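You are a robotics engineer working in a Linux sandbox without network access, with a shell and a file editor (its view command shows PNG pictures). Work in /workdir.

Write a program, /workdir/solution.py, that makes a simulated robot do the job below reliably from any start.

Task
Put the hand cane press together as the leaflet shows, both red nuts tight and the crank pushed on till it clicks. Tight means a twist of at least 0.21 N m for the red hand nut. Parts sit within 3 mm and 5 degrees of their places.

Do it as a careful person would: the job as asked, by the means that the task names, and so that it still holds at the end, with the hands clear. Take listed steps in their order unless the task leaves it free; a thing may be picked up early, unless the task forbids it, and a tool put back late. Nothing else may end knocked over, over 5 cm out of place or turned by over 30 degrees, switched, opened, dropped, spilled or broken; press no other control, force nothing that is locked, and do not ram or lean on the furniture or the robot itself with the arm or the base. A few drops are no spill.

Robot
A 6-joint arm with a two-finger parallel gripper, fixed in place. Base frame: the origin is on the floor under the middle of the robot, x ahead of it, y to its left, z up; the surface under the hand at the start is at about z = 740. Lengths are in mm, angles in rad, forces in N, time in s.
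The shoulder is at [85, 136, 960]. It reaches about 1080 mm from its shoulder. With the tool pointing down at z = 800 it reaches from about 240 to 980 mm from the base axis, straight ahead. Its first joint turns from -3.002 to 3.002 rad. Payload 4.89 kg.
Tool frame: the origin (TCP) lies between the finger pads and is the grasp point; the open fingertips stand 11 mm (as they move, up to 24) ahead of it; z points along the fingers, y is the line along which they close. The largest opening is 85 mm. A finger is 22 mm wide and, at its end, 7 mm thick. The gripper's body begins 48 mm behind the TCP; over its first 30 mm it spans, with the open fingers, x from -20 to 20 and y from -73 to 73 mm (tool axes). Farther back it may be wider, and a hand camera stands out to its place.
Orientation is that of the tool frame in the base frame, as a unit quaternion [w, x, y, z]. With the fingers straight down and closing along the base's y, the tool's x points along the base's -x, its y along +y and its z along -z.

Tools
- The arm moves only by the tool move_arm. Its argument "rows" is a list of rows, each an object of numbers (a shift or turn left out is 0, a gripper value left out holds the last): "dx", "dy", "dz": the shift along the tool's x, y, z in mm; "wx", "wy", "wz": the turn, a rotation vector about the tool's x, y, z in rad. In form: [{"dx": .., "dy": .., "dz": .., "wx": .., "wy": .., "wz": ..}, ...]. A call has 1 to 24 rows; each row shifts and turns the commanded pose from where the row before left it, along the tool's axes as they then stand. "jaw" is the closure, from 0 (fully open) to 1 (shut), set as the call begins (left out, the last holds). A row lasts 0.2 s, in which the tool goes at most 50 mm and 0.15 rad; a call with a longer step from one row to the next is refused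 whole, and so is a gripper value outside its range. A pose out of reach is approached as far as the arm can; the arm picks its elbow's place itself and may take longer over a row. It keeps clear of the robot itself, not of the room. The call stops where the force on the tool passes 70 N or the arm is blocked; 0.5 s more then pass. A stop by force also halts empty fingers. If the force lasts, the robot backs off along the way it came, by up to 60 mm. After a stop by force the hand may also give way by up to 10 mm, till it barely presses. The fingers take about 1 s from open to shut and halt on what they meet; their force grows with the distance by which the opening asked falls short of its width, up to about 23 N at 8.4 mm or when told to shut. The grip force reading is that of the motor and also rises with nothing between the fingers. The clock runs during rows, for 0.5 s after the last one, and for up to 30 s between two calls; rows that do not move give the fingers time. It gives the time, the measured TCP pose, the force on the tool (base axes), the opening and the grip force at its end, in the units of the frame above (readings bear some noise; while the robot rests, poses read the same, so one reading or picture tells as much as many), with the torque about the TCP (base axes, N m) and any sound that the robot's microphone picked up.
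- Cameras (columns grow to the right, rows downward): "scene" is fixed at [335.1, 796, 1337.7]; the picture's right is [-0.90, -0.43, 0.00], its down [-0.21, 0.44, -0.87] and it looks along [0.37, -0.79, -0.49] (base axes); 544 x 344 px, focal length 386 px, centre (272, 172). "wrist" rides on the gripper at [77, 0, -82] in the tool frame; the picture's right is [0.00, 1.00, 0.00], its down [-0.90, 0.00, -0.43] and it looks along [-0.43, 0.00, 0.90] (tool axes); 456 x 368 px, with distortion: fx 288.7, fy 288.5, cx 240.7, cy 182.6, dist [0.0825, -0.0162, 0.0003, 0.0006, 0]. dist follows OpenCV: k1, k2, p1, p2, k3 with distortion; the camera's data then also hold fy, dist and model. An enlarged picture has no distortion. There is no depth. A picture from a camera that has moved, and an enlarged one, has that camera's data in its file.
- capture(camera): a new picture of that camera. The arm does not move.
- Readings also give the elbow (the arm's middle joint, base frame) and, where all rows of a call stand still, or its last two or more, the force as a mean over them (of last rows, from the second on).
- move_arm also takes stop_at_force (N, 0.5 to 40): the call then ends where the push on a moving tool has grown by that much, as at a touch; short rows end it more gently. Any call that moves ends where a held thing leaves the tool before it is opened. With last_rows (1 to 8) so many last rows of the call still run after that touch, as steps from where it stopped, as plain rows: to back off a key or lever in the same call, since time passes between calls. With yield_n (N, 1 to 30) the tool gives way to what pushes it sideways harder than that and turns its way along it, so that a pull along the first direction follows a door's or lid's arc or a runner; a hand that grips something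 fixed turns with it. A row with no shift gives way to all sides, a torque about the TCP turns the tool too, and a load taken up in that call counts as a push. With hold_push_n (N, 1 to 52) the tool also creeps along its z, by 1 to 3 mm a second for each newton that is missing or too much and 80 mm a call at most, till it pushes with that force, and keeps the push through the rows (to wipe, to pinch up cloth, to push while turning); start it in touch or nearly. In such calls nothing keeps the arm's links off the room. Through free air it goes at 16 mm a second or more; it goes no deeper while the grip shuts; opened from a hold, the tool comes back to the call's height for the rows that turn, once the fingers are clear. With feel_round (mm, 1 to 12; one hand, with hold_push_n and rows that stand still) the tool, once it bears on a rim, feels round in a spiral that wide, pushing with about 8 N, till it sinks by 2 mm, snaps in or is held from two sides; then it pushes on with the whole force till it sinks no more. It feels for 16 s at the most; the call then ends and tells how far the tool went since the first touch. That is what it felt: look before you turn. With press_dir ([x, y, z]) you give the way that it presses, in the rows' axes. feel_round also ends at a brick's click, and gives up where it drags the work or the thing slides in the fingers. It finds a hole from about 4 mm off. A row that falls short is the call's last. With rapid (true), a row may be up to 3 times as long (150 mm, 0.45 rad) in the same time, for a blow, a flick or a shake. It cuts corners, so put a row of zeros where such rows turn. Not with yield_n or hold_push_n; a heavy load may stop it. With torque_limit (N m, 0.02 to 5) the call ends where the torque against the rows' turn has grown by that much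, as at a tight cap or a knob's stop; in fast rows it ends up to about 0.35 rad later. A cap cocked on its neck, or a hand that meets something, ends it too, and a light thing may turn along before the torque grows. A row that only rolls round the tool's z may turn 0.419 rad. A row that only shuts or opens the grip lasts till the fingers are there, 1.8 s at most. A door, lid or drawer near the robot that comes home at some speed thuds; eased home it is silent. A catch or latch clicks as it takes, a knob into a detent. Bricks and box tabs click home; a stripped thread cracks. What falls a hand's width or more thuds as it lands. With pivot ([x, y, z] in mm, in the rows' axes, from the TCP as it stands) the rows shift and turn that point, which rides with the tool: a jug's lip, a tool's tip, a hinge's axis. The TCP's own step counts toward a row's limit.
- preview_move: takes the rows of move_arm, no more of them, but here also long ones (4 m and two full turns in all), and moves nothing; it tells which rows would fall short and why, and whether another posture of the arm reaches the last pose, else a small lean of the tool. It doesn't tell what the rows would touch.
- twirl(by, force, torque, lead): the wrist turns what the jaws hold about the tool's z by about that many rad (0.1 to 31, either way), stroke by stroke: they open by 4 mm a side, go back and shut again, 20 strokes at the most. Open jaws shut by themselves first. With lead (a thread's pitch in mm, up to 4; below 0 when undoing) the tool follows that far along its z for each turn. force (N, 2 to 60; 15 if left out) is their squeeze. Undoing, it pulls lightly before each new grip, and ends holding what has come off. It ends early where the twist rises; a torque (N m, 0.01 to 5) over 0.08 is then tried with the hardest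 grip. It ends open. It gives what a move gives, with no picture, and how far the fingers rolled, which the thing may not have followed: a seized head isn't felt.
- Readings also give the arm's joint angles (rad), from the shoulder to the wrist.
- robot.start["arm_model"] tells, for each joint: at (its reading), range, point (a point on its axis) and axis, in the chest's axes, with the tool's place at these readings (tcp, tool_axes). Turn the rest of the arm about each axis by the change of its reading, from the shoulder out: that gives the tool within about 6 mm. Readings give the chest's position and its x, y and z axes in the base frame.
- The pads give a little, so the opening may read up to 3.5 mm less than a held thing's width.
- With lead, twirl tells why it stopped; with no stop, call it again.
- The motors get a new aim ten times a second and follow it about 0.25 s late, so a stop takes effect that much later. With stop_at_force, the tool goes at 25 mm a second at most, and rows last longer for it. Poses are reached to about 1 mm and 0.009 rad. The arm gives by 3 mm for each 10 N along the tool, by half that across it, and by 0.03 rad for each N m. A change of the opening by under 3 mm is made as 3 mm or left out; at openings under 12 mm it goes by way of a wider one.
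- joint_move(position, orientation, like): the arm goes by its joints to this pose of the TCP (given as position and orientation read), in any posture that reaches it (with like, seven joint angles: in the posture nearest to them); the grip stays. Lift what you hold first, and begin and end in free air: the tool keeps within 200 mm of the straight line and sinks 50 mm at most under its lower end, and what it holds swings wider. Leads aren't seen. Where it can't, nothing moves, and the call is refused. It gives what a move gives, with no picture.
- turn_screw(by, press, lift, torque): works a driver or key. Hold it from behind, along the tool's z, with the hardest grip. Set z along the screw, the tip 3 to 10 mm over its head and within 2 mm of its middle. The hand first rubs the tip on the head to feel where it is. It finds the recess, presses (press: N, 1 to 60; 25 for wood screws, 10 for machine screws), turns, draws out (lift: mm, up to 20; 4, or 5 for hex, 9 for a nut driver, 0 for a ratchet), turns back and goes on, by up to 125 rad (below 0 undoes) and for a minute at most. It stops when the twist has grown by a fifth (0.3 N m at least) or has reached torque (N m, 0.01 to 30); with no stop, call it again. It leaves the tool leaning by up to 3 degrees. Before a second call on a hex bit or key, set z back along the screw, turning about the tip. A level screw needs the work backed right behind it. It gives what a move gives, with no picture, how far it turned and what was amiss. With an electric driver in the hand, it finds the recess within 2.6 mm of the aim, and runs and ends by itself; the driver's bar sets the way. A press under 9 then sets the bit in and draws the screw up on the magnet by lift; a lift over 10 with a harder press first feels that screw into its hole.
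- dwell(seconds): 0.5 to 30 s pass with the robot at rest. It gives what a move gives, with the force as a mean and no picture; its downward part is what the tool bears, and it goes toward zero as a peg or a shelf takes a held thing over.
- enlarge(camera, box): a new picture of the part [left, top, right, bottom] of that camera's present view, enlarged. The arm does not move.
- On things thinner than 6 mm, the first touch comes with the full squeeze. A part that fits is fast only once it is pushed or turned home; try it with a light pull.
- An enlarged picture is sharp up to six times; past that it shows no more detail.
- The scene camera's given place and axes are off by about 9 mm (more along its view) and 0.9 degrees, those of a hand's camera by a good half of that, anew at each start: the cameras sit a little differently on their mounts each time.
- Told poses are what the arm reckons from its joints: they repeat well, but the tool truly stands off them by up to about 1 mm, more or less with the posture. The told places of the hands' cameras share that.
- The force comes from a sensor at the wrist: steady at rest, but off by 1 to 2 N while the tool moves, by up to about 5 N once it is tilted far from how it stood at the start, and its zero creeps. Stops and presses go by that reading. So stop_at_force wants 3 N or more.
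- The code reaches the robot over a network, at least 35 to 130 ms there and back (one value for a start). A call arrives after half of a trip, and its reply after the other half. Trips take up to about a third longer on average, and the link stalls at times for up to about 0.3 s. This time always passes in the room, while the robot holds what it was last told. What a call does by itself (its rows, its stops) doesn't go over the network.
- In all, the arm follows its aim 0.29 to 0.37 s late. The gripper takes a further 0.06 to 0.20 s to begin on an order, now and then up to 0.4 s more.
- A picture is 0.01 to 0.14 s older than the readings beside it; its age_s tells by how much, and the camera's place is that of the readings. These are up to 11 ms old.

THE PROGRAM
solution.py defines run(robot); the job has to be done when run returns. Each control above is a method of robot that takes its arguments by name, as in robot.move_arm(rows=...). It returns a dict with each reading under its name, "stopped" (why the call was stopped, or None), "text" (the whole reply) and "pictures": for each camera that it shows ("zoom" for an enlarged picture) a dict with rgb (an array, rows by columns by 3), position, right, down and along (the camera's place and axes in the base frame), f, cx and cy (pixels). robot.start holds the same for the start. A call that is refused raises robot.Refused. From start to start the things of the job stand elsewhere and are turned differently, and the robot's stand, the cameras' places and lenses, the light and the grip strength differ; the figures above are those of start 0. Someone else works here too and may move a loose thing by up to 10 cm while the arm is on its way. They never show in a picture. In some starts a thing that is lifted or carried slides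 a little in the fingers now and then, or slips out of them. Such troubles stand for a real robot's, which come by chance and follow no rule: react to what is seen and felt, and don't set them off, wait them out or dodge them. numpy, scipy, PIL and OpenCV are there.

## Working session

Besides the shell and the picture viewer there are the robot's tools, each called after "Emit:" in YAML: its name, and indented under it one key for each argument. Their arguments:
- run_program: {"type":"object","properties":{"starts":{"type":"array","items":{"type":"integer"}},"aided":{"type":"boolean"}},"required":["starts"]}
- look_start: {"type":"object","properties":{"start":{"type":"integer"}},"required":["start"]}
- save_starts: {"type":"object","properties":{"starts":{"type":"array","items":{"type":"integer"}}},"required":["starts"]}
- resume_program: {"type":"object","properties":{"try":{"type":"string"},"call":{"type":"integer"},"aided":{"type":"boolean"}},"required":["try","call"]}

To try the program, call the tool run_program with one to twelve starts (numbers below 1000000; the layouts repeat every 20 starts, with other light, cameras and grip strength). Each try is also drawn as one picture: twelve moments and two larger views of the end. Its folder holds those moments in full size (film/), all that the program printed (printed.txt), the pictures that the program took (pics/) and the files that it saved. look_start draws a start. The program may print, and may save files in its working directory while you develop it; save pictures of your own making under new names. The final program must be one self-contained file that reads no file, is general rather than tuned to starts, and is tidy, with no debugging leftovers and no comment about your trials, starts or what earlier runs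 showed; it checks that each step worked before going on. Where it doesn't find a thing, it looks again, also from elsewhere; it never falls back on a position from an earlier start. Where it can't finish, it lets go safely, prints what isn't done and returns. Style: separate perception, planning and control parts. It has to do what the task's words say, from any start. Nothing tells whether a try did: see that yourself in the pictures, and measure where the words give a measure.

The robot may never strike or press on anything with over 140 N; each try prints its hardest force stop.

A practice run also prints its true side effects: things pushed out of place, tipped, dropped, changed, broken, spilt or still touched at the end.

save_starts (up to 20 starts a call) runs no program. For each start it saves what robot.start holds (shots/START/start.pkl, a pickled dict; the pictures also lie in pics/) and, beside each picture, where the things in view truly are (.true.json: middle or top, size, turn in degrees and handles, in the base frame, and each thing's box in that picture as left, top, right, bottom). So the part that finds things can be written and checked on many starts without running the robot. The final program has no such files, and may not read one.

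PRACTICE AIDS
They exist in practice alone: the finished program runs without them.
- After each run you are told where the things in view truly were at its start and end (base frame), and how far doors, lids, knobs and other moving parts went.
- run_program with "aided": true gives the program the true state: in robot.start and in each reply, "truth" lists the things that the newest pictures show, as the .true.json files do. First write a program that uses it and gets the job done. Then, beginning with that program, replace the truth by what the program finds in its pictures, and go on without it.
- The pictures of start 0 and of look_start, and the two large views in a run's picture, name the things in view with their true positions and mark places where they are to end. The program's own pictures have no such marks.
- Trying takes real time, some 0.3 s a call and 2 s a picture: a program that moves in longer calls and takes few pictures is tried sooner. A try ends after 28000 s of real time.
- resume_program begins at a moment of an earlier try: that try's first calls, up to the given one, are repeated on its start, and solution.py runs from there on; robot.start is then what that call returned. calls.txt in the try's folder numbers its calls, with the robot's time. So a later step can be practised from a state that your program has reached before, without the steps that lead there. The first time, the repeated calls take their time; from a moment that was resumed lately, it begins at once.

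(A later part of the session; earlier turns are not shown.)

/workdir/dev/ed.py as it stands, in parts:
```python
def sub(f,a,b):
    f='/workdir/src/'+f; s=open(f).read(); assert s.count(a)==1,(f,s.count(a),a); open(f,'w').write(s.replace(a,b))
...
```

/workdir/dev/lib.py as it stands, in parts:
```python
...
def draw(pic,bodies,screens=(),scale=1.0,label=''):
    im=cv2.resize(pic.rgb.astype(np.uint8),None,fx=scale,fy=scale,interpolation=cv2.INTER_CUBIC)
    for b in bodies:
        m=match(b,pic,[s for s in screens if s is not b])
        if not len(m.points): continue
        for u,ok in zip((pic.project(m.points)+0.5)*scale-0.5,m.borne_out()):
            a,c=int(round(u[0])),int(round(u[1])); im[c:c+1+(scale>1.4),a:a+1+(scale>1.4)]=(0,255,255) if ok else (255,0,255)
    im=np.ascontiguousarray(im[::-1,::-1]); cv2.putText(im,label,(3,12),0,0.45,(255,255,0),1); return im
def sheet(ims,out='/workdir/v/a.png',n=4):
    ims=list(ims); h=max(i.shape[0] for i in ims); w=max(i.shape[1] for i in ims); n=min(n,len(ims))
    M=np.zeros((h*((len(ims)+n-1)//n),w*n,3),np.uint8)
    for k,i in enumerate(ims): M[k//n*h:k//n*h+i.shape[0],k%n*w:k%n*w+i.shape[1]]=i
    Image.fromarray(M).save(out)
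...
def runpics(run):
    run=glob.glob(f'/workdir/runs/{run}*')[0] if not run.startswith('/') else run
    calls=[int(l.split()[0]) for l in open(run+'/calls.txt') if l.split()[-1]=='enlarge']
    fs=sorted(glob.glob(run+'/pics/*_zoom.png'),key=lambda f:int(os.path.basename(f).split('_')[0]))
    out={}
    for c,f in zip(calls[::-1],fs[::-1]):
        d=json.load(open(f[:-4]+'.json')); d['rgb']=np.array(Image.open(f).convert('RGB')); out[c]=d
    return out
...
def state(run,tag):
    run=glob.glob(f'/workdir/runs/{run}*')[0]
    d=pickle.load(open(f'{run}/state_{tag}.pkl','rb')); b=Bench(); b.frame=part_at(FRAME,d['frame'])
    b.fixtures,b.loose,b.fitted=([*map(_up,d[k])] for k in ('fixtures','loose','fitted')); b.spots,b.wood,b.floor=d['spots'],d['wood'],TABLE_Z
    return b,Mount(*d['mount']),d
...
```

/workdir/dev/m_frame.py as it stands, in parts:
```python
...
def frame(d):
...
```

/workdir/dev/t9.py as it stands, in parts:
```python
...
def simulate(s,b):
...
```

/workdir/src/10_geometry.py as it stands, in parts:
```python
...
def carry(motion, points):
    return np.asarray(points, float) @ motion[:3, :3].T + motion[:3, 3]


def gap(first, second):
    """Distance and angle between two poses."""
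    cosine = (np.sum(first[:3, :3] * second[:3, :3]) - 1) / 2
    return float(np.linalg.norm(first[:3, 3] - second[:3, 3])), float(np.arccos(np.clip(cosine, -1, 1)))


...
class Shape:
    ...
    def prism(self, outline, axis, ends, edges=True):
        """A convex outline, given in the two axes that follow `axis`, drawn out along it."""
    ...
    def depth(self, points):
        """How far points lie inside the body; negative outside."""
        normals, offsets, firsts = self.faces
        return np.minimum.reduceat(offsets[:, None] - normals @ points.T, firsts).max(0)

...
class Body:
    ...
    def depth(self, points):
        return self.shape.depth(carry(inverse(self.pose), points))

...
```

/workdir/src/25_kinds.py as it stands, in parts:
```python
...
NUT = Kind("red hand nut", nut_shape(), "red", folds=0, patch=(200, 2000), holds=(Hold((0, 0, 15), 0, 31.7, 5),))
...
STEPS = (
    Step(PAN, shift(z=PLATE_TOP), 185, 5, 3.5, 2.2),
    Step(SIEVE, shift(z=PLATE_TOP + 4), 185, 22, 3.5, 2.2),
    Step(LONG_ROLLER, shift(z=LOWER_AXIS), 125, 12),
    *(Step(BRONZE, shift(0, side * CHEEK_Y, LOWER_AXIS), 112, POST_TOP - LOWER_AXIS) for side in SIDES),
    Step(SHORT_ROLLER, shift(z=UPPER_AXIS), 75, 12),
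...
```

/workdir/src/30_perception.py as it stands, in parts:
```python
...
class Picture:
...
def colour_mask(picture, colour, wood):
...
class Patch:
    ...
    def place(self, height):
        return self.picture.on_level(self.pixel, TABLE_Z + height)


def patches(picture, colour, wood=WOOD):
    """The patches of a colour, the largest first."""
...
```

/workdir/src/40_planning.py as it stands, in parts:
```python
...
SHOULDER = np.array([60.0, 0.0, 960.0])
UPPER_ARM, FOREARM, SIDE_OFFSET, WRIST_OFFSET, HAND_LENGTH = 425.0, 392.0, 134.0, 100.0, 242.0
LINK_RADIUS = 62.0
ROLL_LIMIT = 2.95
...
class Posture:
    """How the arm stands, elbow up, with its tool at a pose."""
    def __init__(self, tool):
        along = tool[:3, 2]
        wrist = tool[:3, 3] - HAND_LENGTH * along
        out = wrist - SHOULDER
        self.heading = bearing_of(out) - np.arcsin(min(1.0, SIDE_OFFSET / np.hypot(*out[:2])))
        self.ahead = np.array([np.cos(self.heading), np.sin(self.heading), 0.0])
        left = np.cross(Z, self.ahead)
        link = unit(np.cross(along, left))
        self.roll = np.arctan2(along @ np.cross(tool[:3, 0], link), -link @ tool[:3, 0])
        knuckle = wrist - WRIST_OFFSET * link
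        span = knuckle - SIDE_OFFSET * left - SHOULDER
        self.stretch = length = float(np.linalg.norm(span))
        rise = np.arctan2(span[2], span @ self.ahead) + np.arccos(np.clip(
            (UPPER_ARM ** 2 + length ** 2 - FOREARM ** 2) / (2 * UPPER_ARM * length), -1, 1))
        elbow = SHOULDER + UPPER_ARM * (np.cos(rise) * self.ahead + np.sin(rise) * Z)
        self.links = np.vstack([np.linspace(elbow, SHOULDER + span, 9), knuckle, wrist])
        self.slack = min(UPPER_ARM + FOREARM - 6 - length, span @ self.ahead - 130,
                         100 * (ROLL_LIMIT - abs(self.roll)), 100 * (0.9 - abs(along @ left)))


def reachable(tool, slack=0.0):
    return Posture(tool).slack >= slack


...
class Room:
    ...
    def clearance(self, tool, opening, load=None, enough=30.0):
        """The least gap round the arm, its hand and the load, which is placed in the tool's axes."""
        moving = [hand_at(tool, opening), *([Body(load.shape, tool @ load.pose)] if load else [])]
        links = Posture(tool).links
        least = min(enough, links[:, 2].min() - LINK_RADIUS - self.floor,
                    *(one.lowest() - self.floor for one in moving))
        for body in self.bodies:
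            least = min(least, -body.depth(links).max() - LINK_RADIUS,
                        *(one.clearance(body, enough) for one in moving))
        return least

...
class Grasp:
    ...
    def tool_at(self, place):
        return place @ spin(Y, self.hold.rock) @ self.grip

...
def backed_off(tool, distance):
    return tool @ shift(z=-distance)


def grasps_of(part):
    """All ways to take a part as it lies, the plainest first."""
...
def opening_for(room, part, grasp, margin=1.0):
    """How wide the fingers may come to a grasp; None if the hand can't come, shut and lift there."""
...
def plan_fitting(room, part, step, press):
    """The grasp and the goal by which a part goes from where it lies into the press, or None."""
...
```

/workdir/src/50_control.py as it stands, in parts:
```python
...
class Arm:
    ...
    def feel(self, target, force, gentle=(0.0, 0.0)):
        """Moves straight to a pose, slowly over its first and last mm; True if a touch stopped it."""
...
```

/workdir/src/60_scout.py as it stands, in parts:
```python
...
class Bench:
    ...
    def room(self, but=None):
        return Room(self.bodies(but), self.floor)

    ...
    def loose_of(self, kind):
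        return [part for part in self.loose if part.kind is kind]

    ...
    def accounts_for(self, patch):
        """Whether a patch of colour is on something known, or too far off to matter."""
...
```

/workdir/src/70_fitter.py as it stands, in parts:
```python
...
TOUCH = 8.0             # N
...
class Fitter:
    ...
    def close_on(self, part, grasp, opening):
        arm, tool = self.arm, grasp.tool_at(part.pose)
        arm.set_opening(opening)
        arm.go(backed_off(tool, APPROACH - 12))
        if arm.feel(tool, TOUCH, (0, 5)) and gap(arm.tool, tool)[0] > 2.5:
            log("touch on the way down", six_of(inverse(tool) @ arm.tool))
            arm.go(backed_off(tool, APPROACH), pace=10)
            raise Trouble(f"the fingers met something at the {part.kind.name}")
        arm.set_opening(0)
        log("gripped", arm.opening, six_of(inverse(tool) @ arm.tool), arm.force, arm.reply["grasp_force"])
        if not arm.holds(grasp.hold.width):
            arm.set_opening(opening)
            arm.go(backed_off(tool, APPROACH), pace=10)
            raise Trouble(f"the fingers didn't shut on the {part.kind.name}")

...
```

View /workdir/runs/020_start131/film.png

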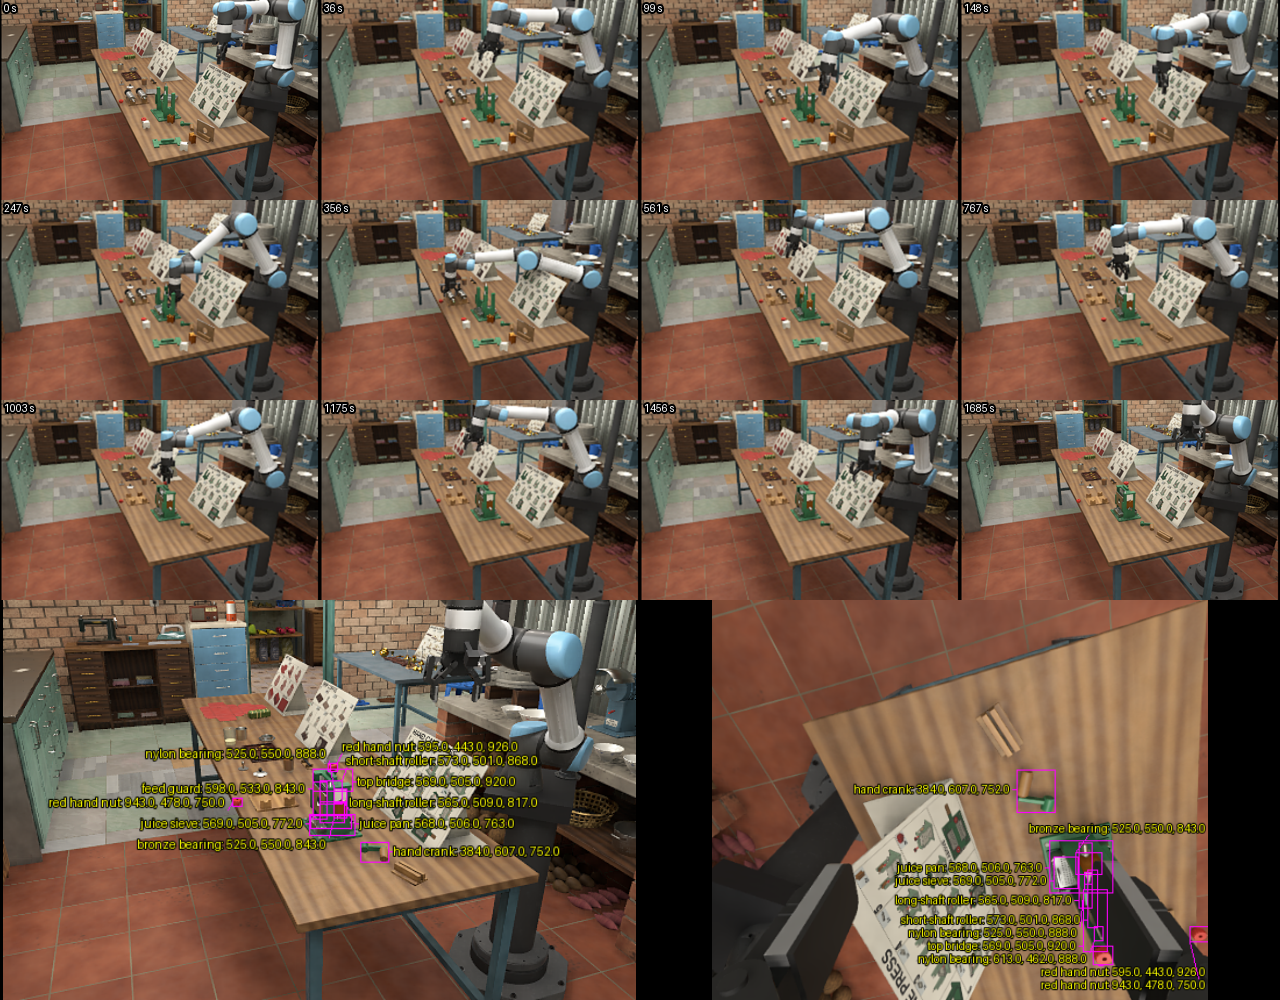

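```bash
cd /workdir && grep -n "" runs/020_start131/log.txt | sed -n '/== red hand nut/,$p' | cut -c1-220 | sed -n 1,120p; sed -n 410,436p runs/020_start131/calls.txt | cut -c1-260
```

```text
188:377 == red hand nut
189:379 grasp Hold(centre=(0, 0, 15), closing=0, width=31.7, depth=5, rock=0.0, roll=0.0) 0.00 53.70
190:382 seen 0.85 [-0.1 -0.3 -0.0 | -0.0 -0.0 -0.7]
191:386 gripped 32.00 [-0.2 0.2 -0.1 | -0.4 -0.1 0.5] [-0.2 0.1 0.2] 35.90
192:387 lifted [0.1 0.1 -0.5] (-0.02 0.02 0.02)
193:388 load 0.76 [0.2 0.1 -0.2 | -0.0 -0.0 -0.0]
194:391 load 0.77 [0.2 0.1 -0.1 | 0.0 -0.0 -0.0]
195:391 press 0.12 [0.1 -0.1 0.0 | -0.0 -0.0 -0.0]
196:395 settled [-0.2 -0.1 18.0 | 0.1 0.2 0.1] [0.3 -0.1 0.3]
197:396 in [-0.3 -0.2 7.4 | 0.1 0.2 0.1] [0.3 0.8 0.3] (-0.09 0.07 0.03)
198:399 twirl 16.06 0.00 -1.33
199:401 twirl 15.71 0.00 -0.68
200:403 STOP the twist at the wrist rose to the torque asked for
201:403 twirl 5.34 0.33 -0.87
202:405 STOP the twist at the wrist rose to the torque asked for
203:405 twirl 0.00 0.33 0.33
204:411 placed 0.84 (0.84 0.82) [-0.2 -0.1 -0.2 | -0.0 0.1 0.0] 0.30
205:411 cpu 2
206:411 SAVED 11
207:411 == red hand nut
208:413 grasp Hold(centre=(0, 0, 15), closing=0, width=31.7, depth=5, rock=0.0, roll=0.0) 0.40 53.70
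209:416 seen 0.90 [0.5 -0.0 -0.1 | 0.0 0.0 0.4]
210:419 STOP stopped in row 6: the arm was blocked (upper arm on something outside); the commanded pose is now the measured one
211:419 touch on the way down [5.5 2.7 -22.5 | 0.4 0.7 -0.2]
212:420 TROUBLE the fingers met something at the red hand nut
213:420 == red hand nut
214:423 grasp Hold(centre=(0, 0, 15), closing=0, width=31.7, depth=5, rock=0.0, roll=0.0) 0.40 53.70
215:425 seen 0.93 [0.6 -0.2 -0.1 | 0.0 0.0 0.6]
216:429 STOP stopped in row 1: the held thing left the tool; the commanded pose is now the measured one
217:429 gripped 0.00 [2.5 -0.1 -6.6 | 0.4 0.4 0.1] [-1.1 -1.2 1.0] 29.30
218:431 TROUBLE the fingers didn't shut on the red hand nut
219:431 == red hand nut
220:434 gone red hand nut 0.10
221:436 hunt (red hand nut)
222:438 hunt (red hand nut)
223:441 hunt (red hand nut)
224:443 hunt (red hand nut)
225:445 hunt (red hand nut)
226:447 hunt (red hand nut)
227:450 hunt (red hand nut)
228:452 hunt (red hand nut)
229:454 hunt (red hand nut)
230:457 hunt (red hand nut)
231:459 hunt (red hand nut)
232:461 hunt (red hand nut)
233:463 hunt (red hand nut)
234:465 hunt (red hand nut)
235:467 hunt (red hand nut)
236:469 hunt (red hand nut)
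237:471 hunt (red hand nut)
238:474 hunt (red hand nut)
239:476 hunt (red hand nut)
240:478 hunt (red hand nut)
241:480 hunt (red hand nut)
242:482 hunt (red hand nut)
243:484 hunt (red hand nut)
244:486 hunt (red hand nut)
245:488 hunt (red hand nut)
246:490 hunt (red hand nut)
247:493 hunt (red hand nut)
248:496 hunt (red hand nut)
249:498 hunt (red hand nut)
250:500 hunt (red hand nut)
251:502 hunt (red hand nut)
252:505 hunt (red hand nut)
253:507 hunt (red hand nut)
254:509 hunt (red hand nut)
255:512 hunt (red hand nut)
256:514 hunt (red hand nut)
257:516 hunt (red hand nut)
258:518 hunt (red hand nut)
259:520 hunt (red hand nut)
260:522 hunt (red hand nut)
261:524 hunt (red hand nut)
262:526 hunt (red hand nut)
263:529 hunt (red hand nut)
264:531 hunt (red hand nut)
265:533 hunt (red hand nut)
266:535 hunt (red hand nut)
267:537 hunt (red hand nut)
268:539 hunt (red hand nut)
269:541 hunt (red hand nut)
270:543 hunt (red hand nut)
271:543 TROUBLE the red hand nut is nowhere to be seen
272:543 == red hand nut
273:545 hunt (red hand nut)
274:548 hunt (red hand nut)
275:551 hunt (red hand nut)
276:553 hunt (red hand nut)
277:555 hunt (red hand nut)
278:557 hunt (red hand nut)
279:560 hunt (red hand nut)
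280:562 hunt (red hand nut)
281:564 hunt (red hand nut)
282:567 hunt (red hand nut)
283:569 hunt (red hand nut)
284:571 hunt (red hand nut)
285:573 hunt (red hand nut)
286:575 hunt (red hand nut)
287:577 hunt (red hand nut)
288:579 hunt (red hand nut)
289:581 hunt (red hand nut)
290:584 hunt (red hand nut)
291:586 hunt (red hand nut)
292:588 hunt (red hand nut)
293:590 hunt (red hand nut)
294:592 hunt (red hand nut)
295:594 hunt (red hand nut)
296:596 hunt (red hand nut)
297:598 hunt (red hand nut)
298:598 TROUBLE the red hand nut is nowhere to be seen
299:598 == red hand nut
300:600 hunt (red hand nut)
301:603 hunt (red hand nut)
302:606 hunt (red hand nut)
303:608 hunt (red hand nut)
304:610 hunt (red hand nut)
305:612 hunt (red hand nut)
306:615 hunt (red hand nut)
307:617 hunt (red hand nut)
410 1067.8 s move_arm
411 1067.8 s enlarge
412 1071.7 s move_arm
413 1071.8 s enlarge
414 1077.4 s move_arm
415 1078.7 s move_arm
416 1078.7 s enlarge
417 1080.2 s move_arm
418 1081.9 s move_arm
419 1085.8 s move_arm
420 1087.8 s move_arm
421 1092.6 s move_arm
422 1094.1 s move_arm
423 1094.1 s enlarge
424 1098.9 s move_arm
425 1099.0 s enlarge
426 1100.6 s move_arm
427 1102.3 s move_arm
428 1105.3 s move_arm
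429 1106.5 s move_arm
430 1108.2 s move_arm
431 1110.7 s move_arm
432 1115.4 s move_arm
433 1116.9 s move_arm
434 1116.9 s enlarge
435 1119.9 s move_arm
436 1119.9 s enlarge
```

```bash
cd /workdir && cat dev/x_common.py; cat dev/lib.py; cat dev/t19.py; grep -n "def leaflet_shape" -A14 src/20_parts.py; grep -n "def hand_" -A22 src/20_parts.py
```

```text
import pickle, time, os
def _fmt(w):
    if isinstance(w,(tuple,list)): return '('+' '.join(map(_fmt,w))+')'
    if isinstance(w,np.ndarray):
        if w.shape==(6,) and np.abs(w[3:]).max()<0.7 : return '['+' '.join(f'{v:.1f}' for v in w[:3])+' | '+' '.join(f'{np.degrees(v):.1f}' for v in w[3:])+']'
        return '['+' '.join(f'{v:.1f}' for v in w.ravel())+']'
    if isinstance(w,(float,np.floating)): return f'{w:.2f}'
    return str(w)
_calls=[0]; _LOG=[]
def log(*words):
    _LOG.append(f'{_calls[0]} '+' '.join(map(_fmt,words)))
    with open('log.txt','a') as f: f.write(_LOG[-1]+'\n')
class Counting:
    def __init__(s,r): s.r=r; s.start=r.start; s.Refused=r.Refused
    def __getattr__(s,k):
        f=getattr(s.r,k)
        def g(**kw):
            _calls[0]+=1; o=f(**kw)
            if o.get('stopped') and 'as much as was asked' not in o['stopped']: log('STOP',o['stopped'][:150])
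            for l in o.get('text','').split('\n'):
                if 'sound' in l.lower() or 'heard' in l.lower(): log('SOUND',l)
            return o
        return g
_ALL={k.name:k for k in (*KINDS,FRAME,LEAFLET)}
def _pk(b): return (b.kind.name,True,b.pose) if isinstance(b,Part) else ([k.name for k in KINDS if k.seat is b.shape][0],False,b.pose)
def _up(t): return part_at(_ALL[t[0]],t[2]) if t[1] else Body(_ALL[t[0]].seat,t[2])
def save(job,tag):
    b=job.bench
    pickle.dump(dict(call=_calls[0],frame=b.frame.pose,fixtures=[*map(_pk,b.fixtures)],loose=[*map(_pk,b.loose)],fitted=[*map(_pk,b.fitted)],spots=b.spots,wood=b.wood,
        mount=(job.eyes.mount.seat,job.eyes.mount.error),lens=job.eyes.lens,load=job.load and _pk(job.load)),open(f'state_{tag}.pkl','wb'))
    log('SAVED',tag)
def restore(robot,path):
    d=pickle.load(open(path,'rb')); old=Eyes.__init__
    def init(e,r,arm): e.robot,e.arm,e.lens,e.mount=r,arm,d['lens'],Mount(*d['mount'])
    Eyes.__init__=init; job=Fitter(robot); Eyes.__init__=old; b=job.bench; b.frame=part_at(FRAME,d['frame'])
    b.fixtures,b.loose,b.fitted=([*map(_up,d[k])] for k in ('fixtures','loose','fitted')); b.spots,b.wood,b.floor=d['spots'],d['wood'],TABLE_Z
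    for p in b.loose: p.support=0.7
    job.load=d['load'] and _up(d['load']); _calls[0]=d['call']; return job
_run=run; _complete=Fitter.complete
def _c(self,step):
    save(self,len(self.bench.fitted)); t=time.process_time(); _complete(self,step); log('cpu',round(time.process_time()-t))
Fitter.complete=_c
def run(robot): _run(Counting(robot))
def go_on(robot,path):
    job=restore(Counting(robot),path)
    for step in STEPS[len(job.bench.fitted):]: job.complete(step)
    job.pilot.rise(100)
import glob,pickle,json,sys,time,os
from PIL import Image, ImageDraw
for _f in sorted(glob.glob('/workdir/src/*.py')): exec(compile(open(_f).read(),_f,'exec'))
np.set_printoptions(precision=2,suppress=True,linewidth=170)
def truth(s):
    out=[]
    for c in ('scene','wrist'):
        for t in json.load(open(f'/workdir/shots/{s%20}/pics/000_{c}.true.json'))['things']:
            if 'stand' not in t['name'] and 'leaflet' not in t['name'] and 'cradle' not in t['name'] and not any(o['name']==t['name'] and o['centre']==t['centre'] for o in out): out.append(t)
    return out
def draw(pic,bodies,screens=(),scale=1.0,label=''):
    im=cv2.resize(pic.rgb.astype(np.uint8),None,fx=scale,fy=scale,interpolation=cv2.INTER_CUBIC)
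    for b in bodies:
        m=match(b,pic,[s for s in screens if s is not b])
        if not len(m.points): continue
        for u,ok in zip((pic.project(m.points)+0.5)*scale-0.5,m.borne_out()):
            a,c=int(round(u[0])),int(round(u[1])); im[c:c+1+(scale>1.4),a:a+1+(scale>1.4)]=(0,255,255) if ok else (255,0,255)
    im=np.ascontiguousarray(im[::-1,::-1]); cv2.putText(im,label,(3,12),0,0.45,(255,255,0),1); return im
def sheet(ims,out='/workdir/v/a.png',n=4):
    ims=list(ims); h=max(i.shape[0] for i in ims); w=max(i.shape[1] for i in ims); n=min(n,len(ims))
    M=np.zeros((h*((len(ims)+n-1)//n),w*n,3),np.uint8)
    for k,i in enumerate(ims): M[k//n*h:k//n*h+i.shape[0],k%n*w:k%n*w+i.shape[1]]=i
    Image.fromarray(M).save(out)
def survey(s):
    f=sorted(glob.glob(f'/workdir/runs/*_start{s}/survey.pkl'))[-1]; d=pickle.load(open(f,'rb'))
    m=Mount(*d['mount']); pics=[Picture(r,m,85) for r in d['raw']]
    return part_at(FRAME,d['frame']),m,pics,d
LF={0:(1089,49,-92),18:(436,-62,90),2:(1162,10,-94),8:(1095,-59,-82),11:(296,317,136),14:(1121,71,-87),15:(1152,39,-89)}
def leaflet(s): x,y,a=LF[s]; return part_at(LEAFLET,shift(x,y,740)@spin(Z,np.radians(a+90))@shift(-96.5))
KINDS=list(dict.fromkeys(st.kind for st in STEPS))
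def runpics(run):
    run=glob.glob(f'/workdir/runs/{run}*')[0] if not run.startswith('/') else run
    calls=[int(l.split()[0]) for l in open(run+'/calls.txt') if l.split()[-1]=='enlarge']
    fs=sorted(glob.glob(run+'/pics/*_zoom.png'),key=lambda f:int(os.path.basename(f).split('_')[0]))
    out={}
    for c,f in zip(calls[::-1],fs[::-1]):
        d=json.load(open(f[:-4]+'.json')); d['rgb']=np.array(Image.open(f).convert('RGB')); out[c]=d
    return out
_ALL={k.name:k for k in (*KINDS,FRAME,LEAFLET)}
def _up(t): return part_at(_ALL[t[0]],t[2]) if t[1] else Body(_ALL[t[0]].seat,t[2])
def state(run,tag):
    run=glob.glob(f'/workdir/runs/{run}*')[0]
    d=pickle.load(open(f'{run}/state_{tag}.pkl','rb')); b=Bench(); b.frame=part_at(FRAME,d['frame'])
    b.fixtures,b.loose,b.fitted=([*map(_up,d[k])] for k in ('fixtures','loose','fitted')); b.spots,b.wood,b.floor=d['spots'],d['wood'],TABLE_Z
    return b,Mount(*d['mount']),d
def f6(s): return '['+' '.join(f'{v:.1f}' for v in s[:3])+' | '+' '.join(f'{np.degrees(v):.1f}' for v in s[3:])+']'
def plan_view(b,label='',extra=()):
    im=np.full((420,420,3),255,np.uint8); f=lambda p:np.int32(np.c_[210-np.atleast_2d(p)[:,1]*0.3,400-np.atleast_2d(p)[:,0]*0.3])
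    for x in [*b.bodies(),*extra]:
        c={'green':(0,140,0),'red':(220,0,0),'bronze':(220,130,0),'pale':(90,90,200)}[x.kind.colour] if isinstance(x,Part) else (160,130,90)
        cv2.polylines(im,[cv2.convexHull(f(carry(x.pose,x.shape.corners)))],True,c,1)
    for p in b.spots: cv2.circle(im,tuple(f(p)[0].tolist()),0,(0,0,0))
    t=np.linspace(-1.4,1.4); cv2.polylines(im,[f(np.c_[60+921*np.cos(t),921*np.sin(t)])],False,(255,0,0)); cv2.putText(im,str(label),(5,15),0,0.5,(0,0,0)); return im
exec(open('/workdir/dev/lib.py').read())
ims=[]
def show(run,tag,cs,op=85,kinds=None,sc=0.8):
    P=runpics(run); b,m,d=state(run,tag)
    for c in cs:
        c=min(P,key=lambda k:abs(k-c)); pic=Picture(P[c],m,op); ims.append(draw(pic,[p for p in [*b.loose,*b.fitted] if kinds and p.kind in kinds],[],sc,label=f'{run[-3:]} {c}'))
if __name__=='__main__':
    exec(sys.argv[1]); sheet(ims,n=int(sys.argv[2]) if len(sys.argv)>2 else 4)
154:def leaflet_shape():
155-    """From the middle of its lower edge; it leans back along +x."""
156-    shape = Shape().prism([(0, 0), (264, 150), (0, 193)], 1, both(210), edges=False)
157-    return shape.trace([(0, 210, 1), (150, 210, 264), (150, -210, 264), (0, -210, 1), (0, 210, 1)])
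158-
159-
160-RAILS = add_rails(Shape())
161-CRANK_STUB = add_crank_stub(Shape())
162-FULL_OPENING = 85.0
163-PAD_LENGTH = 37.0
164-
165-
166-def tip_reach(opening):
167-    """How far the fingertips stand ahead of the TCP; they swing on links 57 mm long."""
168-    return 24.3 - 57.15 * (1 - np.sqrt(1 - ((opening - 10.5) / 114.3) ** 2))
172:def hand_shape(opening):
173-    """The gripper with its camera, in the tool's axes."""
174-    tip, inner = tip_reach(opening), opening / 2
175-    shape = Shape().rod((0, 0), 2, (-200, -100), 39)
176-    shape.prism([(-20, -49), (20, -49), (42, -82), (38, -100), (-38, -100), (-42, -82)], 0, both(19))
177-    shape.box((-56, -35), both(13), (-120, -81))
178-    shape.prism([(-79, 88), (-90, 66), (-114, 77), (-103, 100)], 1, both(13))
179-    shape.prism([(-97, 74), (-116, 35), (-126, 35), (-107, 78)], 1, both(6))
180-    elbow = 61 + 0.12 * opening, -62 - 0.3 * opening
181-    for side in SIDES:
182-        shape.box(both(11), (side * inner, side * (inner + 7.2)), (tip - PAD_LENGTH, tip))
183-        shape.box(both(8), (side * (inner + 7), side * (inner + 13.5)), (tip - PAD_LENGTH, tip - 6))
184-        shape.prism([(side * y, z) for y, z in ((inner + 1, tip - PAD_LENGTH), (inner + 15, tip - 35),
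185-                     (inner + 31, tip - 44), elbow, (elbow[0] - 8, elbow[1] - 11), (inner + 1, tip - 48))],
186-                    0, both(14.5))
187-        shape.prism([(side * y, z) for y, z in ((inner + 1, tip - 39), (inner + 13, tip - 39), (19, -82),
188-                                                (6.5, -82))], 0, both(19.5))
189-    return shape
190-
191-
192:def hand_at(tool, opening):
193-    return Body(hand_shape(int(round(opening))), tool)
```

```bash
cd /workdir && cat > dev/t22.py <<'E'
exec(open('/workdir/dev/lib.py').read())
run='020_start131'
P=runpics(run); b,m,d=state(run,11)
ims=[]
for c in (413,434,436,438,441):
    pic=Picture(P[c],m,85)
    ps=patches(pic,'red',b.wood)
    print(c,[(p.place(15).round(),round(p.area),round(p.on_wood,2),b.accounts_for(p)) for p in ps[:5]])
    ims.append(draw(pic,b.loose_of(NUT),[],0.8,str(c)))
    mk=colour_mask(pic,'red',b.wood)[...,None]*np.array([255,0,0])+colour_mask(pic,'wood',b.wood)[...,None]*np.array([0,120,0])
    ims.append(cv2.resize(mk.astype(np.uint8),None,fx=.8,fy=.8)[::-1,::-1])
sheet(ims,n=4)
nut=b.loose_of(NUT)[0]
g,goal=plan_fitting(b.room(but=nut),nut,STEPS[11],b.frame.pose)
tool=g.tool_at(nut.pose)
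lf=b.fixtures[0]
print(lf.pose)
for back in (30,22.5,6.6,0):
    p=Posture(backed_off(tool,back)); left=np.cross(Z,p.ahead)
    up=np.linspace(SHOULDER,p.links[0],30)+136*left
    print(back,-lf.depth(up).max(), -lf.depth(p.links).max(), p.links[0])
E
python3 dev/t22.py
```

```text
413 [(array([923., 476., 755.]), 923, np.float64(0.55), True)]
434 [(array([942., 478., 755.]), 962, np.float64(0.43), True)]
436 [(array([942., 477., 755.]), 963, np.float64(0.48), True)]
438 [(array([942., 477., 755.]), 956, np.float64(0.48), True)]
441 [(array([942., 478., 755.]), 915, np.float64(0.46), True)]
[[ -0.7    0.72  -0.   364.46]
 [ -0.72  -0.7    0.   380.63]
 [ -0.     0.     1.   740.03]
 [  0.     0.     0.     1.  ]]
30 20.74389296467183 77.23830373671923 [ 430.37  161.8  1091.42]
22.5 18.27245581423321 75.25065166611711 [ 432.75  162.29 1083.86]
6.6 13.092086034157347 70.34875745954866 [ 437.58  163.21 1066.87]
0 10.965736288094519 67.99744341656142 [ 439.48  163.54 1059.35]
```

View /workdir/v/a.png

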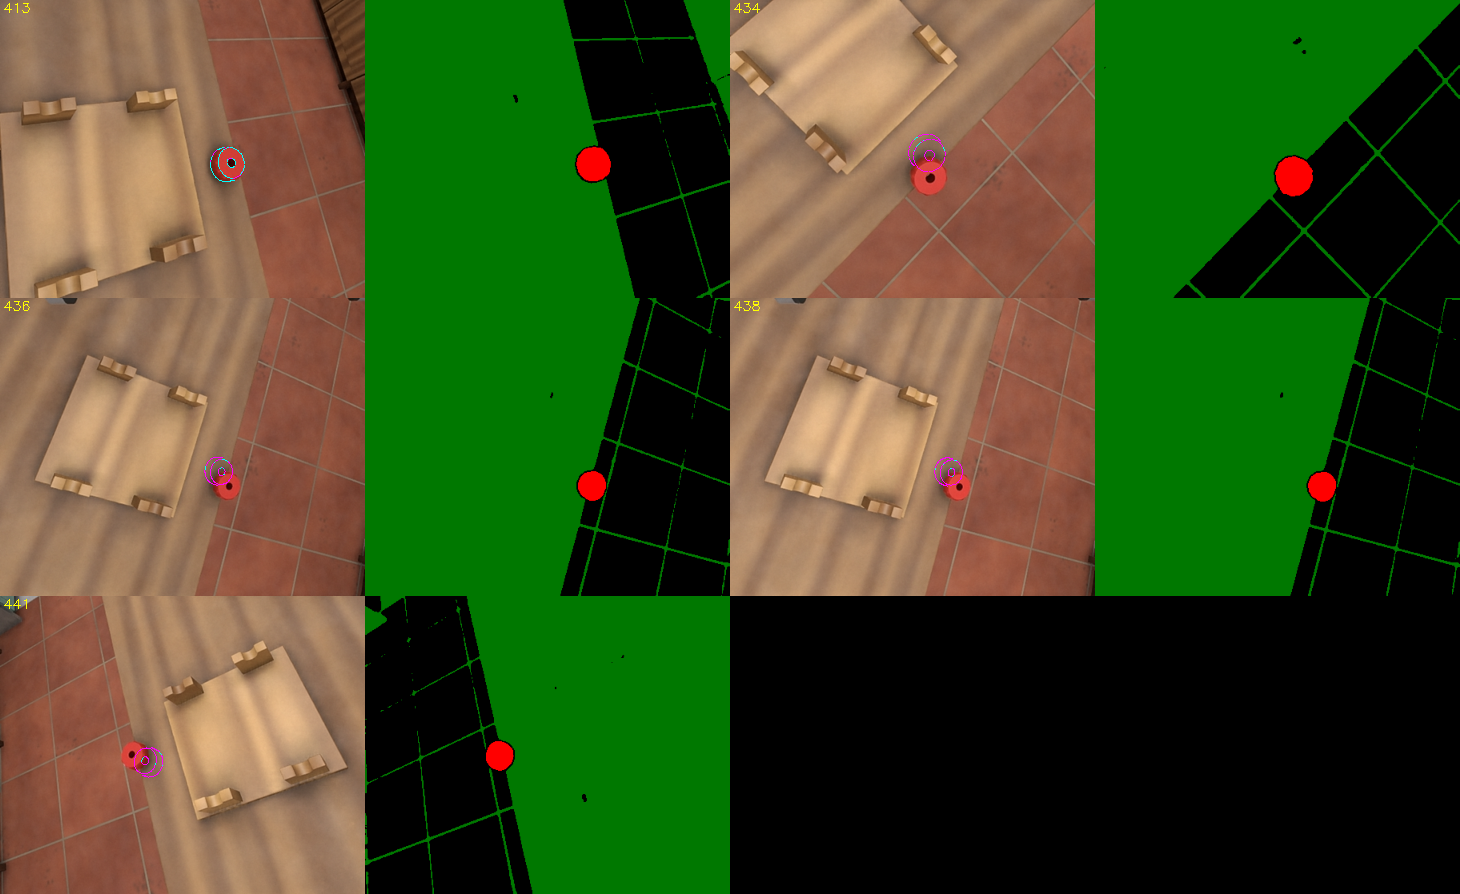

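```bash
cd /workdir && sed -n 1,152p src/20_parts.py; cat dev/ed.py; cat dev/t9.py
```

```text
# ======================================================================================
# THE PRESS AND THE HAND.  The press's own axes start on the table under its middle:
# x runs from the feed side to the back, y towards the gears and z up.
# ======================================================================================

TABLE_Z = 740.0
PLATE_TOP = 10.0
LOWER_AXIS = 78.5
UPPER_AXIS = 128.5
POST_TOP = 168.5
BRIDGE_TOP = 176.5
STUD_TOP = 189.6
CHEEK_Y = 62.0
STUD_X = 26.1
GUARD_SEAT = (-39.8, 0.0, 60.0)
RAIL_TOP = 125.0
COLLAR_Y = -81.0
SHAFT_END_Y = -99.0
CRANK_THROW = 56.0
HUB_LENGTH = 27.0


def both(half):
    return -half, half


def add_rails(shape):
    for side in SIDES:
        shape.box((-46.3, -42.4), (side * 54.1, side * 69.8), (56.5, 118.3))
        shape.box((-42.4, -35.8), (side * 62.6, side * 69.8), (56.5, 118.3))
        shape.prism([(118.3, -46.3), (118.3, -42.4), (RAIL_TOP, -45.3), (RAIL_TOP, -47.3)], 1,
                    (side * 54.1, side * 69.8), edges=False)
    return shape


def frame_shape():
    shape = Shape().box(both(74.6), both(82.7), (0, 9.4), edges=False)
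    shape.trace([(74.6 * a, 82.7 * b, 9.0) for a, b in ((1, 1), (1, -1), (-1, -1), (-1, 1), (1, 1))])
    shape.trace([(63.9 * a, 50.0 * b, 14.2) for a, b in ((1, 1), (1, -1), (-1, -1), (-1, 1), (1, 1))])
    sixths = np.arange(6) * np.pi / 3
    for side in SIDES:
        cheek = side * 54.15, side * 69.8
        shape.box(both(35.8), cheek, (9.4, 71.5))
        shape.rod((side * STUD_X, side * CHEEK_Y), 2, (POST_TOP, STUD_TOP), 4.0, (0, 1.0), (False, True))
        for end in SIDES:
            shape.prism([(71.5, end * 15.05), (POST_TOP - 3.9, end * 15.05), (POST_TOP, end * 18.0),
                         (POST_TOP, end * 35.8), (71.5, end * 35.8)], 1, cheek)
            shape.prism(np.c_[end * 62 + 5 * np.cos(sixths), side * 70 + 5 * np.sin(sixths)], 2, (9.4, 15.5))
    return add_rails(shape)


def pan_shape():
    def outline(radius):
        quarter = np.linspace(0, np.pi / 2, 4)
        return np.vstack([np.c_[a * 54.4 + radius * np.cos(quarter + i * np.pi / 2),
                                b * 40.4 + radius * np.sin(quarter + i * np.pi / 2)]
                          for i, (a, b) in enumerate(((1, 1), (-1, 1), (-1, -1), (1, -1)))])

    shape = Shape().prism(outline(7), 2, (0, 2), edges=False)
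    for side, radius in zip(SIDES, (7.0, 6.0)):
        shape.box((side * 60.0, side * 61.5), both(43), (2, 25), edges=False)
        shape.box(both(57), (side * 46.0, side * 47.5), (2, 25), edges=False)
        shape.trace([(*outline(radius)[i], 26.0) for i in range(-1, 16)])
    return shape


def sieve_shape():
    shape = Shape().box(both(56.7), both(42.7), (13.2, 14.8), edges=False)
    shape.trace([(56.7 * a, 42.7 * b, 14.8) for a, b in ((1, 1), (1, -1), (-1, -1), (-1, 1), (1, 1))])
    for side in SIDES:
        shape.box((side * 50.5, side * 53.5), both(15), (14.8, 35.8))
        shape.box(both(50), (side * 34.3, side * 37.3), (0, 13.2), edges=False)
    return shape


def add_crank_stub(shape):
    shape.rod((0, 0), 1, (COLLAR_Y, -76.4), 10.5, (1.5, 1.5))
    return shape.rod((0, 0), 1, (SHAFT_END_Y, COLLAR_Y), 6, (1.6, 0), (True, False))


def roller_shape(long_shaft):
    shape = Shape().rod((0, 0), 1, both(49), 23.9, (3, 3))
    shape.rod((0, 0), 1, (49, 76.5), 7, rims=(False, True)).rod((0, 0), 1, (76.5, 87.5), 25.8)
    if long_shaft:
        return add_crank_stub(shape.rod((0, 0), 1, (-76.4, -49), 7, rims=(False, False)))
    return shape.rod((0, 0), 1, (-72.8, -49), 7, rims=(True, False))


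def bearing_shape(height, notches):
    shape = Shape()
    for end in SIDES:
        shape.box((end * 7.8, end * 14.45), both(11.5), (0, height))
        for side in SIDES:
            shape.box((end * 14.45, end * 19.95), (side * 8.6, side * 11.5), (0, height))
    shape.box(both(7.8), both(11.5), (7.5, height - 7.5 * (notches - 1)), edges=notches == 1)
    for side in SIDES:
        shape.ring((0, side * 11.5, -0.3), 1, 7.8, both(1.2))
        if notches == 2:
            shape.ring((0, side * 11.5, height + 0.3), 1, 7.8, (np.pi - 1.2, np.pi + 1.2))
    return shape


def guard_shape():
    """Its faces mirror the table, so the bright top edge says most; its ends count many times."""
    shape = Shape().box(both(2), both(60.9), (0, 85.8), edges=False)
    for side in SIDES:
        shape.trace([(side * 1.7, y, 85.8) for y in both(60.9)])
        shape.trace([(x, side * 60.9, 85.8) for x in both(0.8) * 14])
        shape.ring((side * 2, 0, 43), 0, 16.2, facing=side * X)
        for end in SIDES:
            shape.trace([(side * 1.7, end * y, 85.8) for y in (57, 60) * 4])
            shape.trace([(side * 2, end * 60.9, z) for z in (10, 85.8)], side * X)
    return shape


def stand_shape():
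    """The guard's stand, from the guard's lower edge."""
    shape = Shape().box(both(25), both(44.8), (-6, -0.1))
    for side in SIDES:
        shape.box((side * 3.4, side * 13.8), both(44.8), (-0.1, 19.6))
    return shape


def cradle_shape():
    """The part of the rollers' cradle that is under one roller, from the roller's axis."""
    shape = Shape().box(both(33), both(68), (-40, -34))
    for side in SIDES:
        shape.box(both(20), (side * 55, side * 66), (-34, 0))
    return shape


def bridge_shape():
    shape = Shape().box(both(14.7), both(48.1), (0, 8)).box(both(5.8), both(34.6), (8, 24))
    for side in SIDES:
        shape.box(both(36.8), (side * 48.1, side * 75.8), (0, 8))
        shape.ring((side * STUD_X, side * CHEEK_Y, 8), 2, 4.9)
    return shape


def nut_shape():
    shape = Shape().rod((0, 0), 2, (8, 20.2), 15.85, (0, 1.8), (True, False))
    return shape.rod((0, 0), 2, (0, 8), 9.3, rims=(True, False)).ring((0, 0, 20.2), 2, 4.37)


def crank_shape():
    """From the mouth of the hub, whose bore opens towards +y; the arm runs along +x."""
    shape = Shape().rod((0, 0), 1, (-HUB_LENGTH, 0), 12, (2, 0))
    shape.box((10, 63.6), (-20.4, -12.7), both(7.7))
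    return shape.rod((0, CRANK_THROW), 1, (-76, -23), 12, (3, 3))

def sub(f,a,b):
    f='/workdir/src/'+f; s=open(f).read(); assert s.count(a)==1,(f,s.count(a),a); open(f,'w').write(s.replace(a,b))
def between(f,a,b,new):
    f='/workdir/src/'+f; s=open(f).read(); assert s.count(a)==1,(f,s.count(a),a); i=s.index(a); j=s.index(b,i+1) if b else len(s); open(f,'w').write(s[:i]+new+s[j:])
exec(open('/workdir/dev/lib.py').read())
def true_parts(s,fr=None):
    P=[]
    for t in truth(s):
        k=[k for k in KINDS if k.name==t['name']][0]; a=np.radians(t['yaw']); c=np.array(t['centre'])
        off={PAN:90,SIEVE:90,BRONZE:90,NYLON:90,GUARD:90,BRIDGE:90,NUT:0,LONG_ROLLER:180,SHORT_ROLLER:180,CRANK:139.4}[k]
        T=spin(Z,a+np.radians(off))@k.rests[0]; m=carry(T,k.shape.middle)
        P.append(part_at(k,shift(c[0]-m[0],c[1]-m[1],740)@T))
    return P
def simulate(s,b):
    o=[]; t0=time.time(); press=b.frame.pose
    for st in STEPS:
        res=''
        for _ in range(2):
            parts=b.loose_of(st.kind)
            if not parts: res='?'; break
            plans=[(p,*pl) for p in parts if (pl:=plan_fitting(b.room(but=p),p,st,press))]
            if plans:
                p,g,goal=min(plans,key=lambda x:x[1].cost); res+=f"{g.cost:.2f}/{opening_for(b.room(but=p),p,g)-g.hold.width:.0f}"; break
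            p=parts[0]; d=plan_detour(b.room(but=p),p,st,press,b.spots)
            if not d: res+='FAIL'; break
            res+=f'DET({d[0].cost:.2f},{d[1][0,3]:.0f},{d[1][1,3]:.0f})'; p.pose=d[1]
        if parts: b.loose.remove(p)
        if st.kind is CRANK and plans:
            cr=part_at(CRANK,press@st.goal); tool=goal@g.grip
            sw=plan_swing(b.room(),tool,part_at(CRANK,goal),cr); res+=f' swing{len(sw)} push{plan_push(b.room(),cr,shift(z=100)@tool) is not None} set{next((round(g.cost,2) for g in grasps_of(cr) if opening_for(b.room(),cr,g,3)),None)}'
        o.append(f"{st.kind.name.split()[0][:2]}{st.kind.name.split()[-1][:2]} {res}".replace('/22','')); b.fitted.append(part_at(st.kind,press@st.goal))
    print(s,round(time.time()-t0,1),', '.join(o),flush=True)
if __name__=='__main__':
  for s in LF:
    b=Bench(); b.frame=survey(s)[0]; b.fixtures=[leaflet(s)]; b.floor=TABLE_Z
    for p in true_parts(s): b.add(p)
    b.spots=free_spots(b.frame.pose,[b.frame,*b.loose]); simulate(s,b)
```

```bash
cd /workdir && cat > /tmp/e.py <<'E'
exec(open('/workdir/dev/ed.py').read())
sub('20_parts.py','prism([(0, 0), (264, 150), (0, 193)], 1','prism([(0, 0), (264, 149), (264, 151), (0, 193)], 1')
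sub('40_planning.py','''        self.links = np.vstack([np.linspace(elbow, SHOULDER + span, 9), knuckle, wrist])
''','''        self.upper_arm = np.linspace(SHOULDER, elbow, 12) + SIDE_OFFSET * left
        self.links = np.vstack([np.linspace(elbow, SHOULDER + span, 9), knuckle, wrist])
''')
sub('40_planning.py','''        links = Posture(tool).links
        least = min(enough, links[:, 2].min() - LINK_RADIUS - self.floor,
''','''        posture = Posture(tool)
        links = np.vstack([posture.upper_arm, posture.links])
        least = min(enough, posture.links[:, 2].min() - LINK_RADIUS - self.floor,
''')
sub('40_planning.py','LINK_RADIUS = 62.0','LINK_RADIUS = 58.0')
sub('70_fitter.py','''        if arm.feel(tool, TOUCH, (0, 5)) and gap(arm.tool, tool)[0] > 2.5:
''','''        touched = arm.feel(tool, TOUCH, (0, 5))
        if gap(arm.tool, tool)[0] > (2.5 if touched else 4.0):
''')
E
python3 /tmp/e.py; grep -h "gripped" runs/019*/log.txt runs/020*/log.txt | sed 's/.*gripped [0-9.]* \[\([^|]*\)|.*/\1/' | python3 -c "
import sys,numpy as np
a=np.array([list(map(float,l.split())) for l in sys.stdin]); print(len(a),np.sort(np.linalg.norm(a,axis=1))[-12:])"
cat > dev/t23.py <<'E'
exec(open('/workdir/dev/t9.py').read().split("if __name__")[0])
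for run in sys.argv[1:]:
    b,m,d=state(run,0); simulate(run,b)
E
python3 dev/t23.py 020_start131; python3 dev/t9.py; cat > /tmp/t.py <<'E'
exec(open('/workdir/dev/lib.py').read())
b,m,d=state('020_start131',11)
nut=b.loose_of(NUT)[0]; lf=b.fixtures[0]
for g in grasps_of(nut):
    tool=g.tool_at(nut.pose)
    if reachable(tool):
        p=Posture(tool); up=np.linspace(p.upper_arm[0],p.upper_arm[-1],80)
        print(round(g.cost,2),round(-lf.depth(p.upper_arm).max()), round(np.linalg.norm(up[:,None]-carry(lf.pose,lf.shape.skin),axis=2).min()), opening_for(b.room(but=nut),nut,g))
E
python3 /tmp/t.py | head -40
```

```text
160 [0.92736185 0.92736185 0.9486833  0.98488578 0.98994949 1.00498756
 1.00498756 1.08166538 1.15758369 1.26885775 3.75765885 7.05832841]
020_start131 6.6 jupa 0.30, jusi 0.26, loro FAIL, brbe 0.00, brbe DET(0.70,481,606)0.28, shro 0.01, nybe 0.00, nybe 0.00, fegu 0.00, tobr 0.00, renu 0.00, renu FAIL, hacr 0.14 swing11 pushTrue set0.47
0 1.4 jupa 0.30, jusi 0.26, loro 0.06, brbe 0.00, brbe 0.00, shro 0.01, nybe 0.00, nybe 0.00, fegu 1.11/56, tobr 0.00, renu 0.00, renu 0.00, hacr 0.14 swing8 pushTrue set0.47
18 1.3 jupa 0.30/14, jusi 0.26, loro 0.06, brbe 0.00, brbe 0.09, shro 0.01, nybe 0.00, nybe 0.00, fegu 0.00, tobr 0.00, renu 0.00, renu 0.09/14, hacr 0.14 swing5 pushTrue set0.47
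2 1.4 jupa 0.30, jusi 0.35, loro 0.06, brbe 0.00, brbe 0.00, shro 0.01, nybe 0.00, nybe 0.00, fegu 0.40, tobr 0.00, renu 0.00, renu 0.00, hacr 0.48/8 swing3 pushTrue set0.47
8 1.6 jupa 0.30, jusi 0.26, loro 0.06, brbe 0.00, brbe 0.00, shro 0.01, nybe 0.00, nybe 0.00, fegu 1.01/56, tobr 0.00, renu 0.00, renu 0.09, hacr 0.14 swing7 pushTrue set0.47
11 6.1 jupa 0.30, jusi 0.26, loro FAIL, brbe 0.00, brbe DET(0.70,482,607)0.28/14, shro 0.01, nybe 0.00, nybe 0.00, fegu 0.00, tobr 0.00, renu 0.00, renu FAIL, hacr 0.14 swing11 pushTrue set0.47
14 1.4 jupa 0.30, jusi 1.22, loro 0.06, brbe 0.00, brbe 0.17, shro 0.01, nybe 0.00, nybe 0.00, fegu 0.37/33, tobr 0.00, renu 0.00, renu 0.00, hacr 0.14 swing4 pushTrue set0.47
15 4.0 jupa DET(0.83,901,404)0.30, jusi 0.35, loro 0.06, brbe 0.00, brbe 0.00, shro 0.01, nybe 0.00, nybe 0.00, fegu 0.09, tobr 0.00, renu 0.00, renu 0.09, hacr 0.48/8 swing3 pushTrue set0.47
0.28 10 10 None
0.4 28 29 None
0.4 28 28 None
0.4 28 29 None
0.4 43 44 None
0.4 28 28 None
0.52 43 44 None
0.52 45 46 None
0.52 43 44 None
0.52 52 58 None
0.52 45 46 None
0.66 -1 13 None
0.66 47 48 None
0.66 50 53 None
0.66 -1 13 None
0.66 47 48 None
0.66 54 63 None
0.66 50 53 None
0.8 5 9 None
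0.8 -1 15 None
0.8 43 43 None
0.8 48 50 None
0.8 -1 15 None
0.8 43 43 None
0.8 52 59 None
0.8 48 50 None
0.8 5 9 None
0.96 6 11 None
0.96 -3 35 None
0.96 28 29 None
0.96 35 37 None
0.96 -3 35 None
0.96 28 29 None
0.96 46 47 None
0.96 35 37 None
0.96 6 11 None
```

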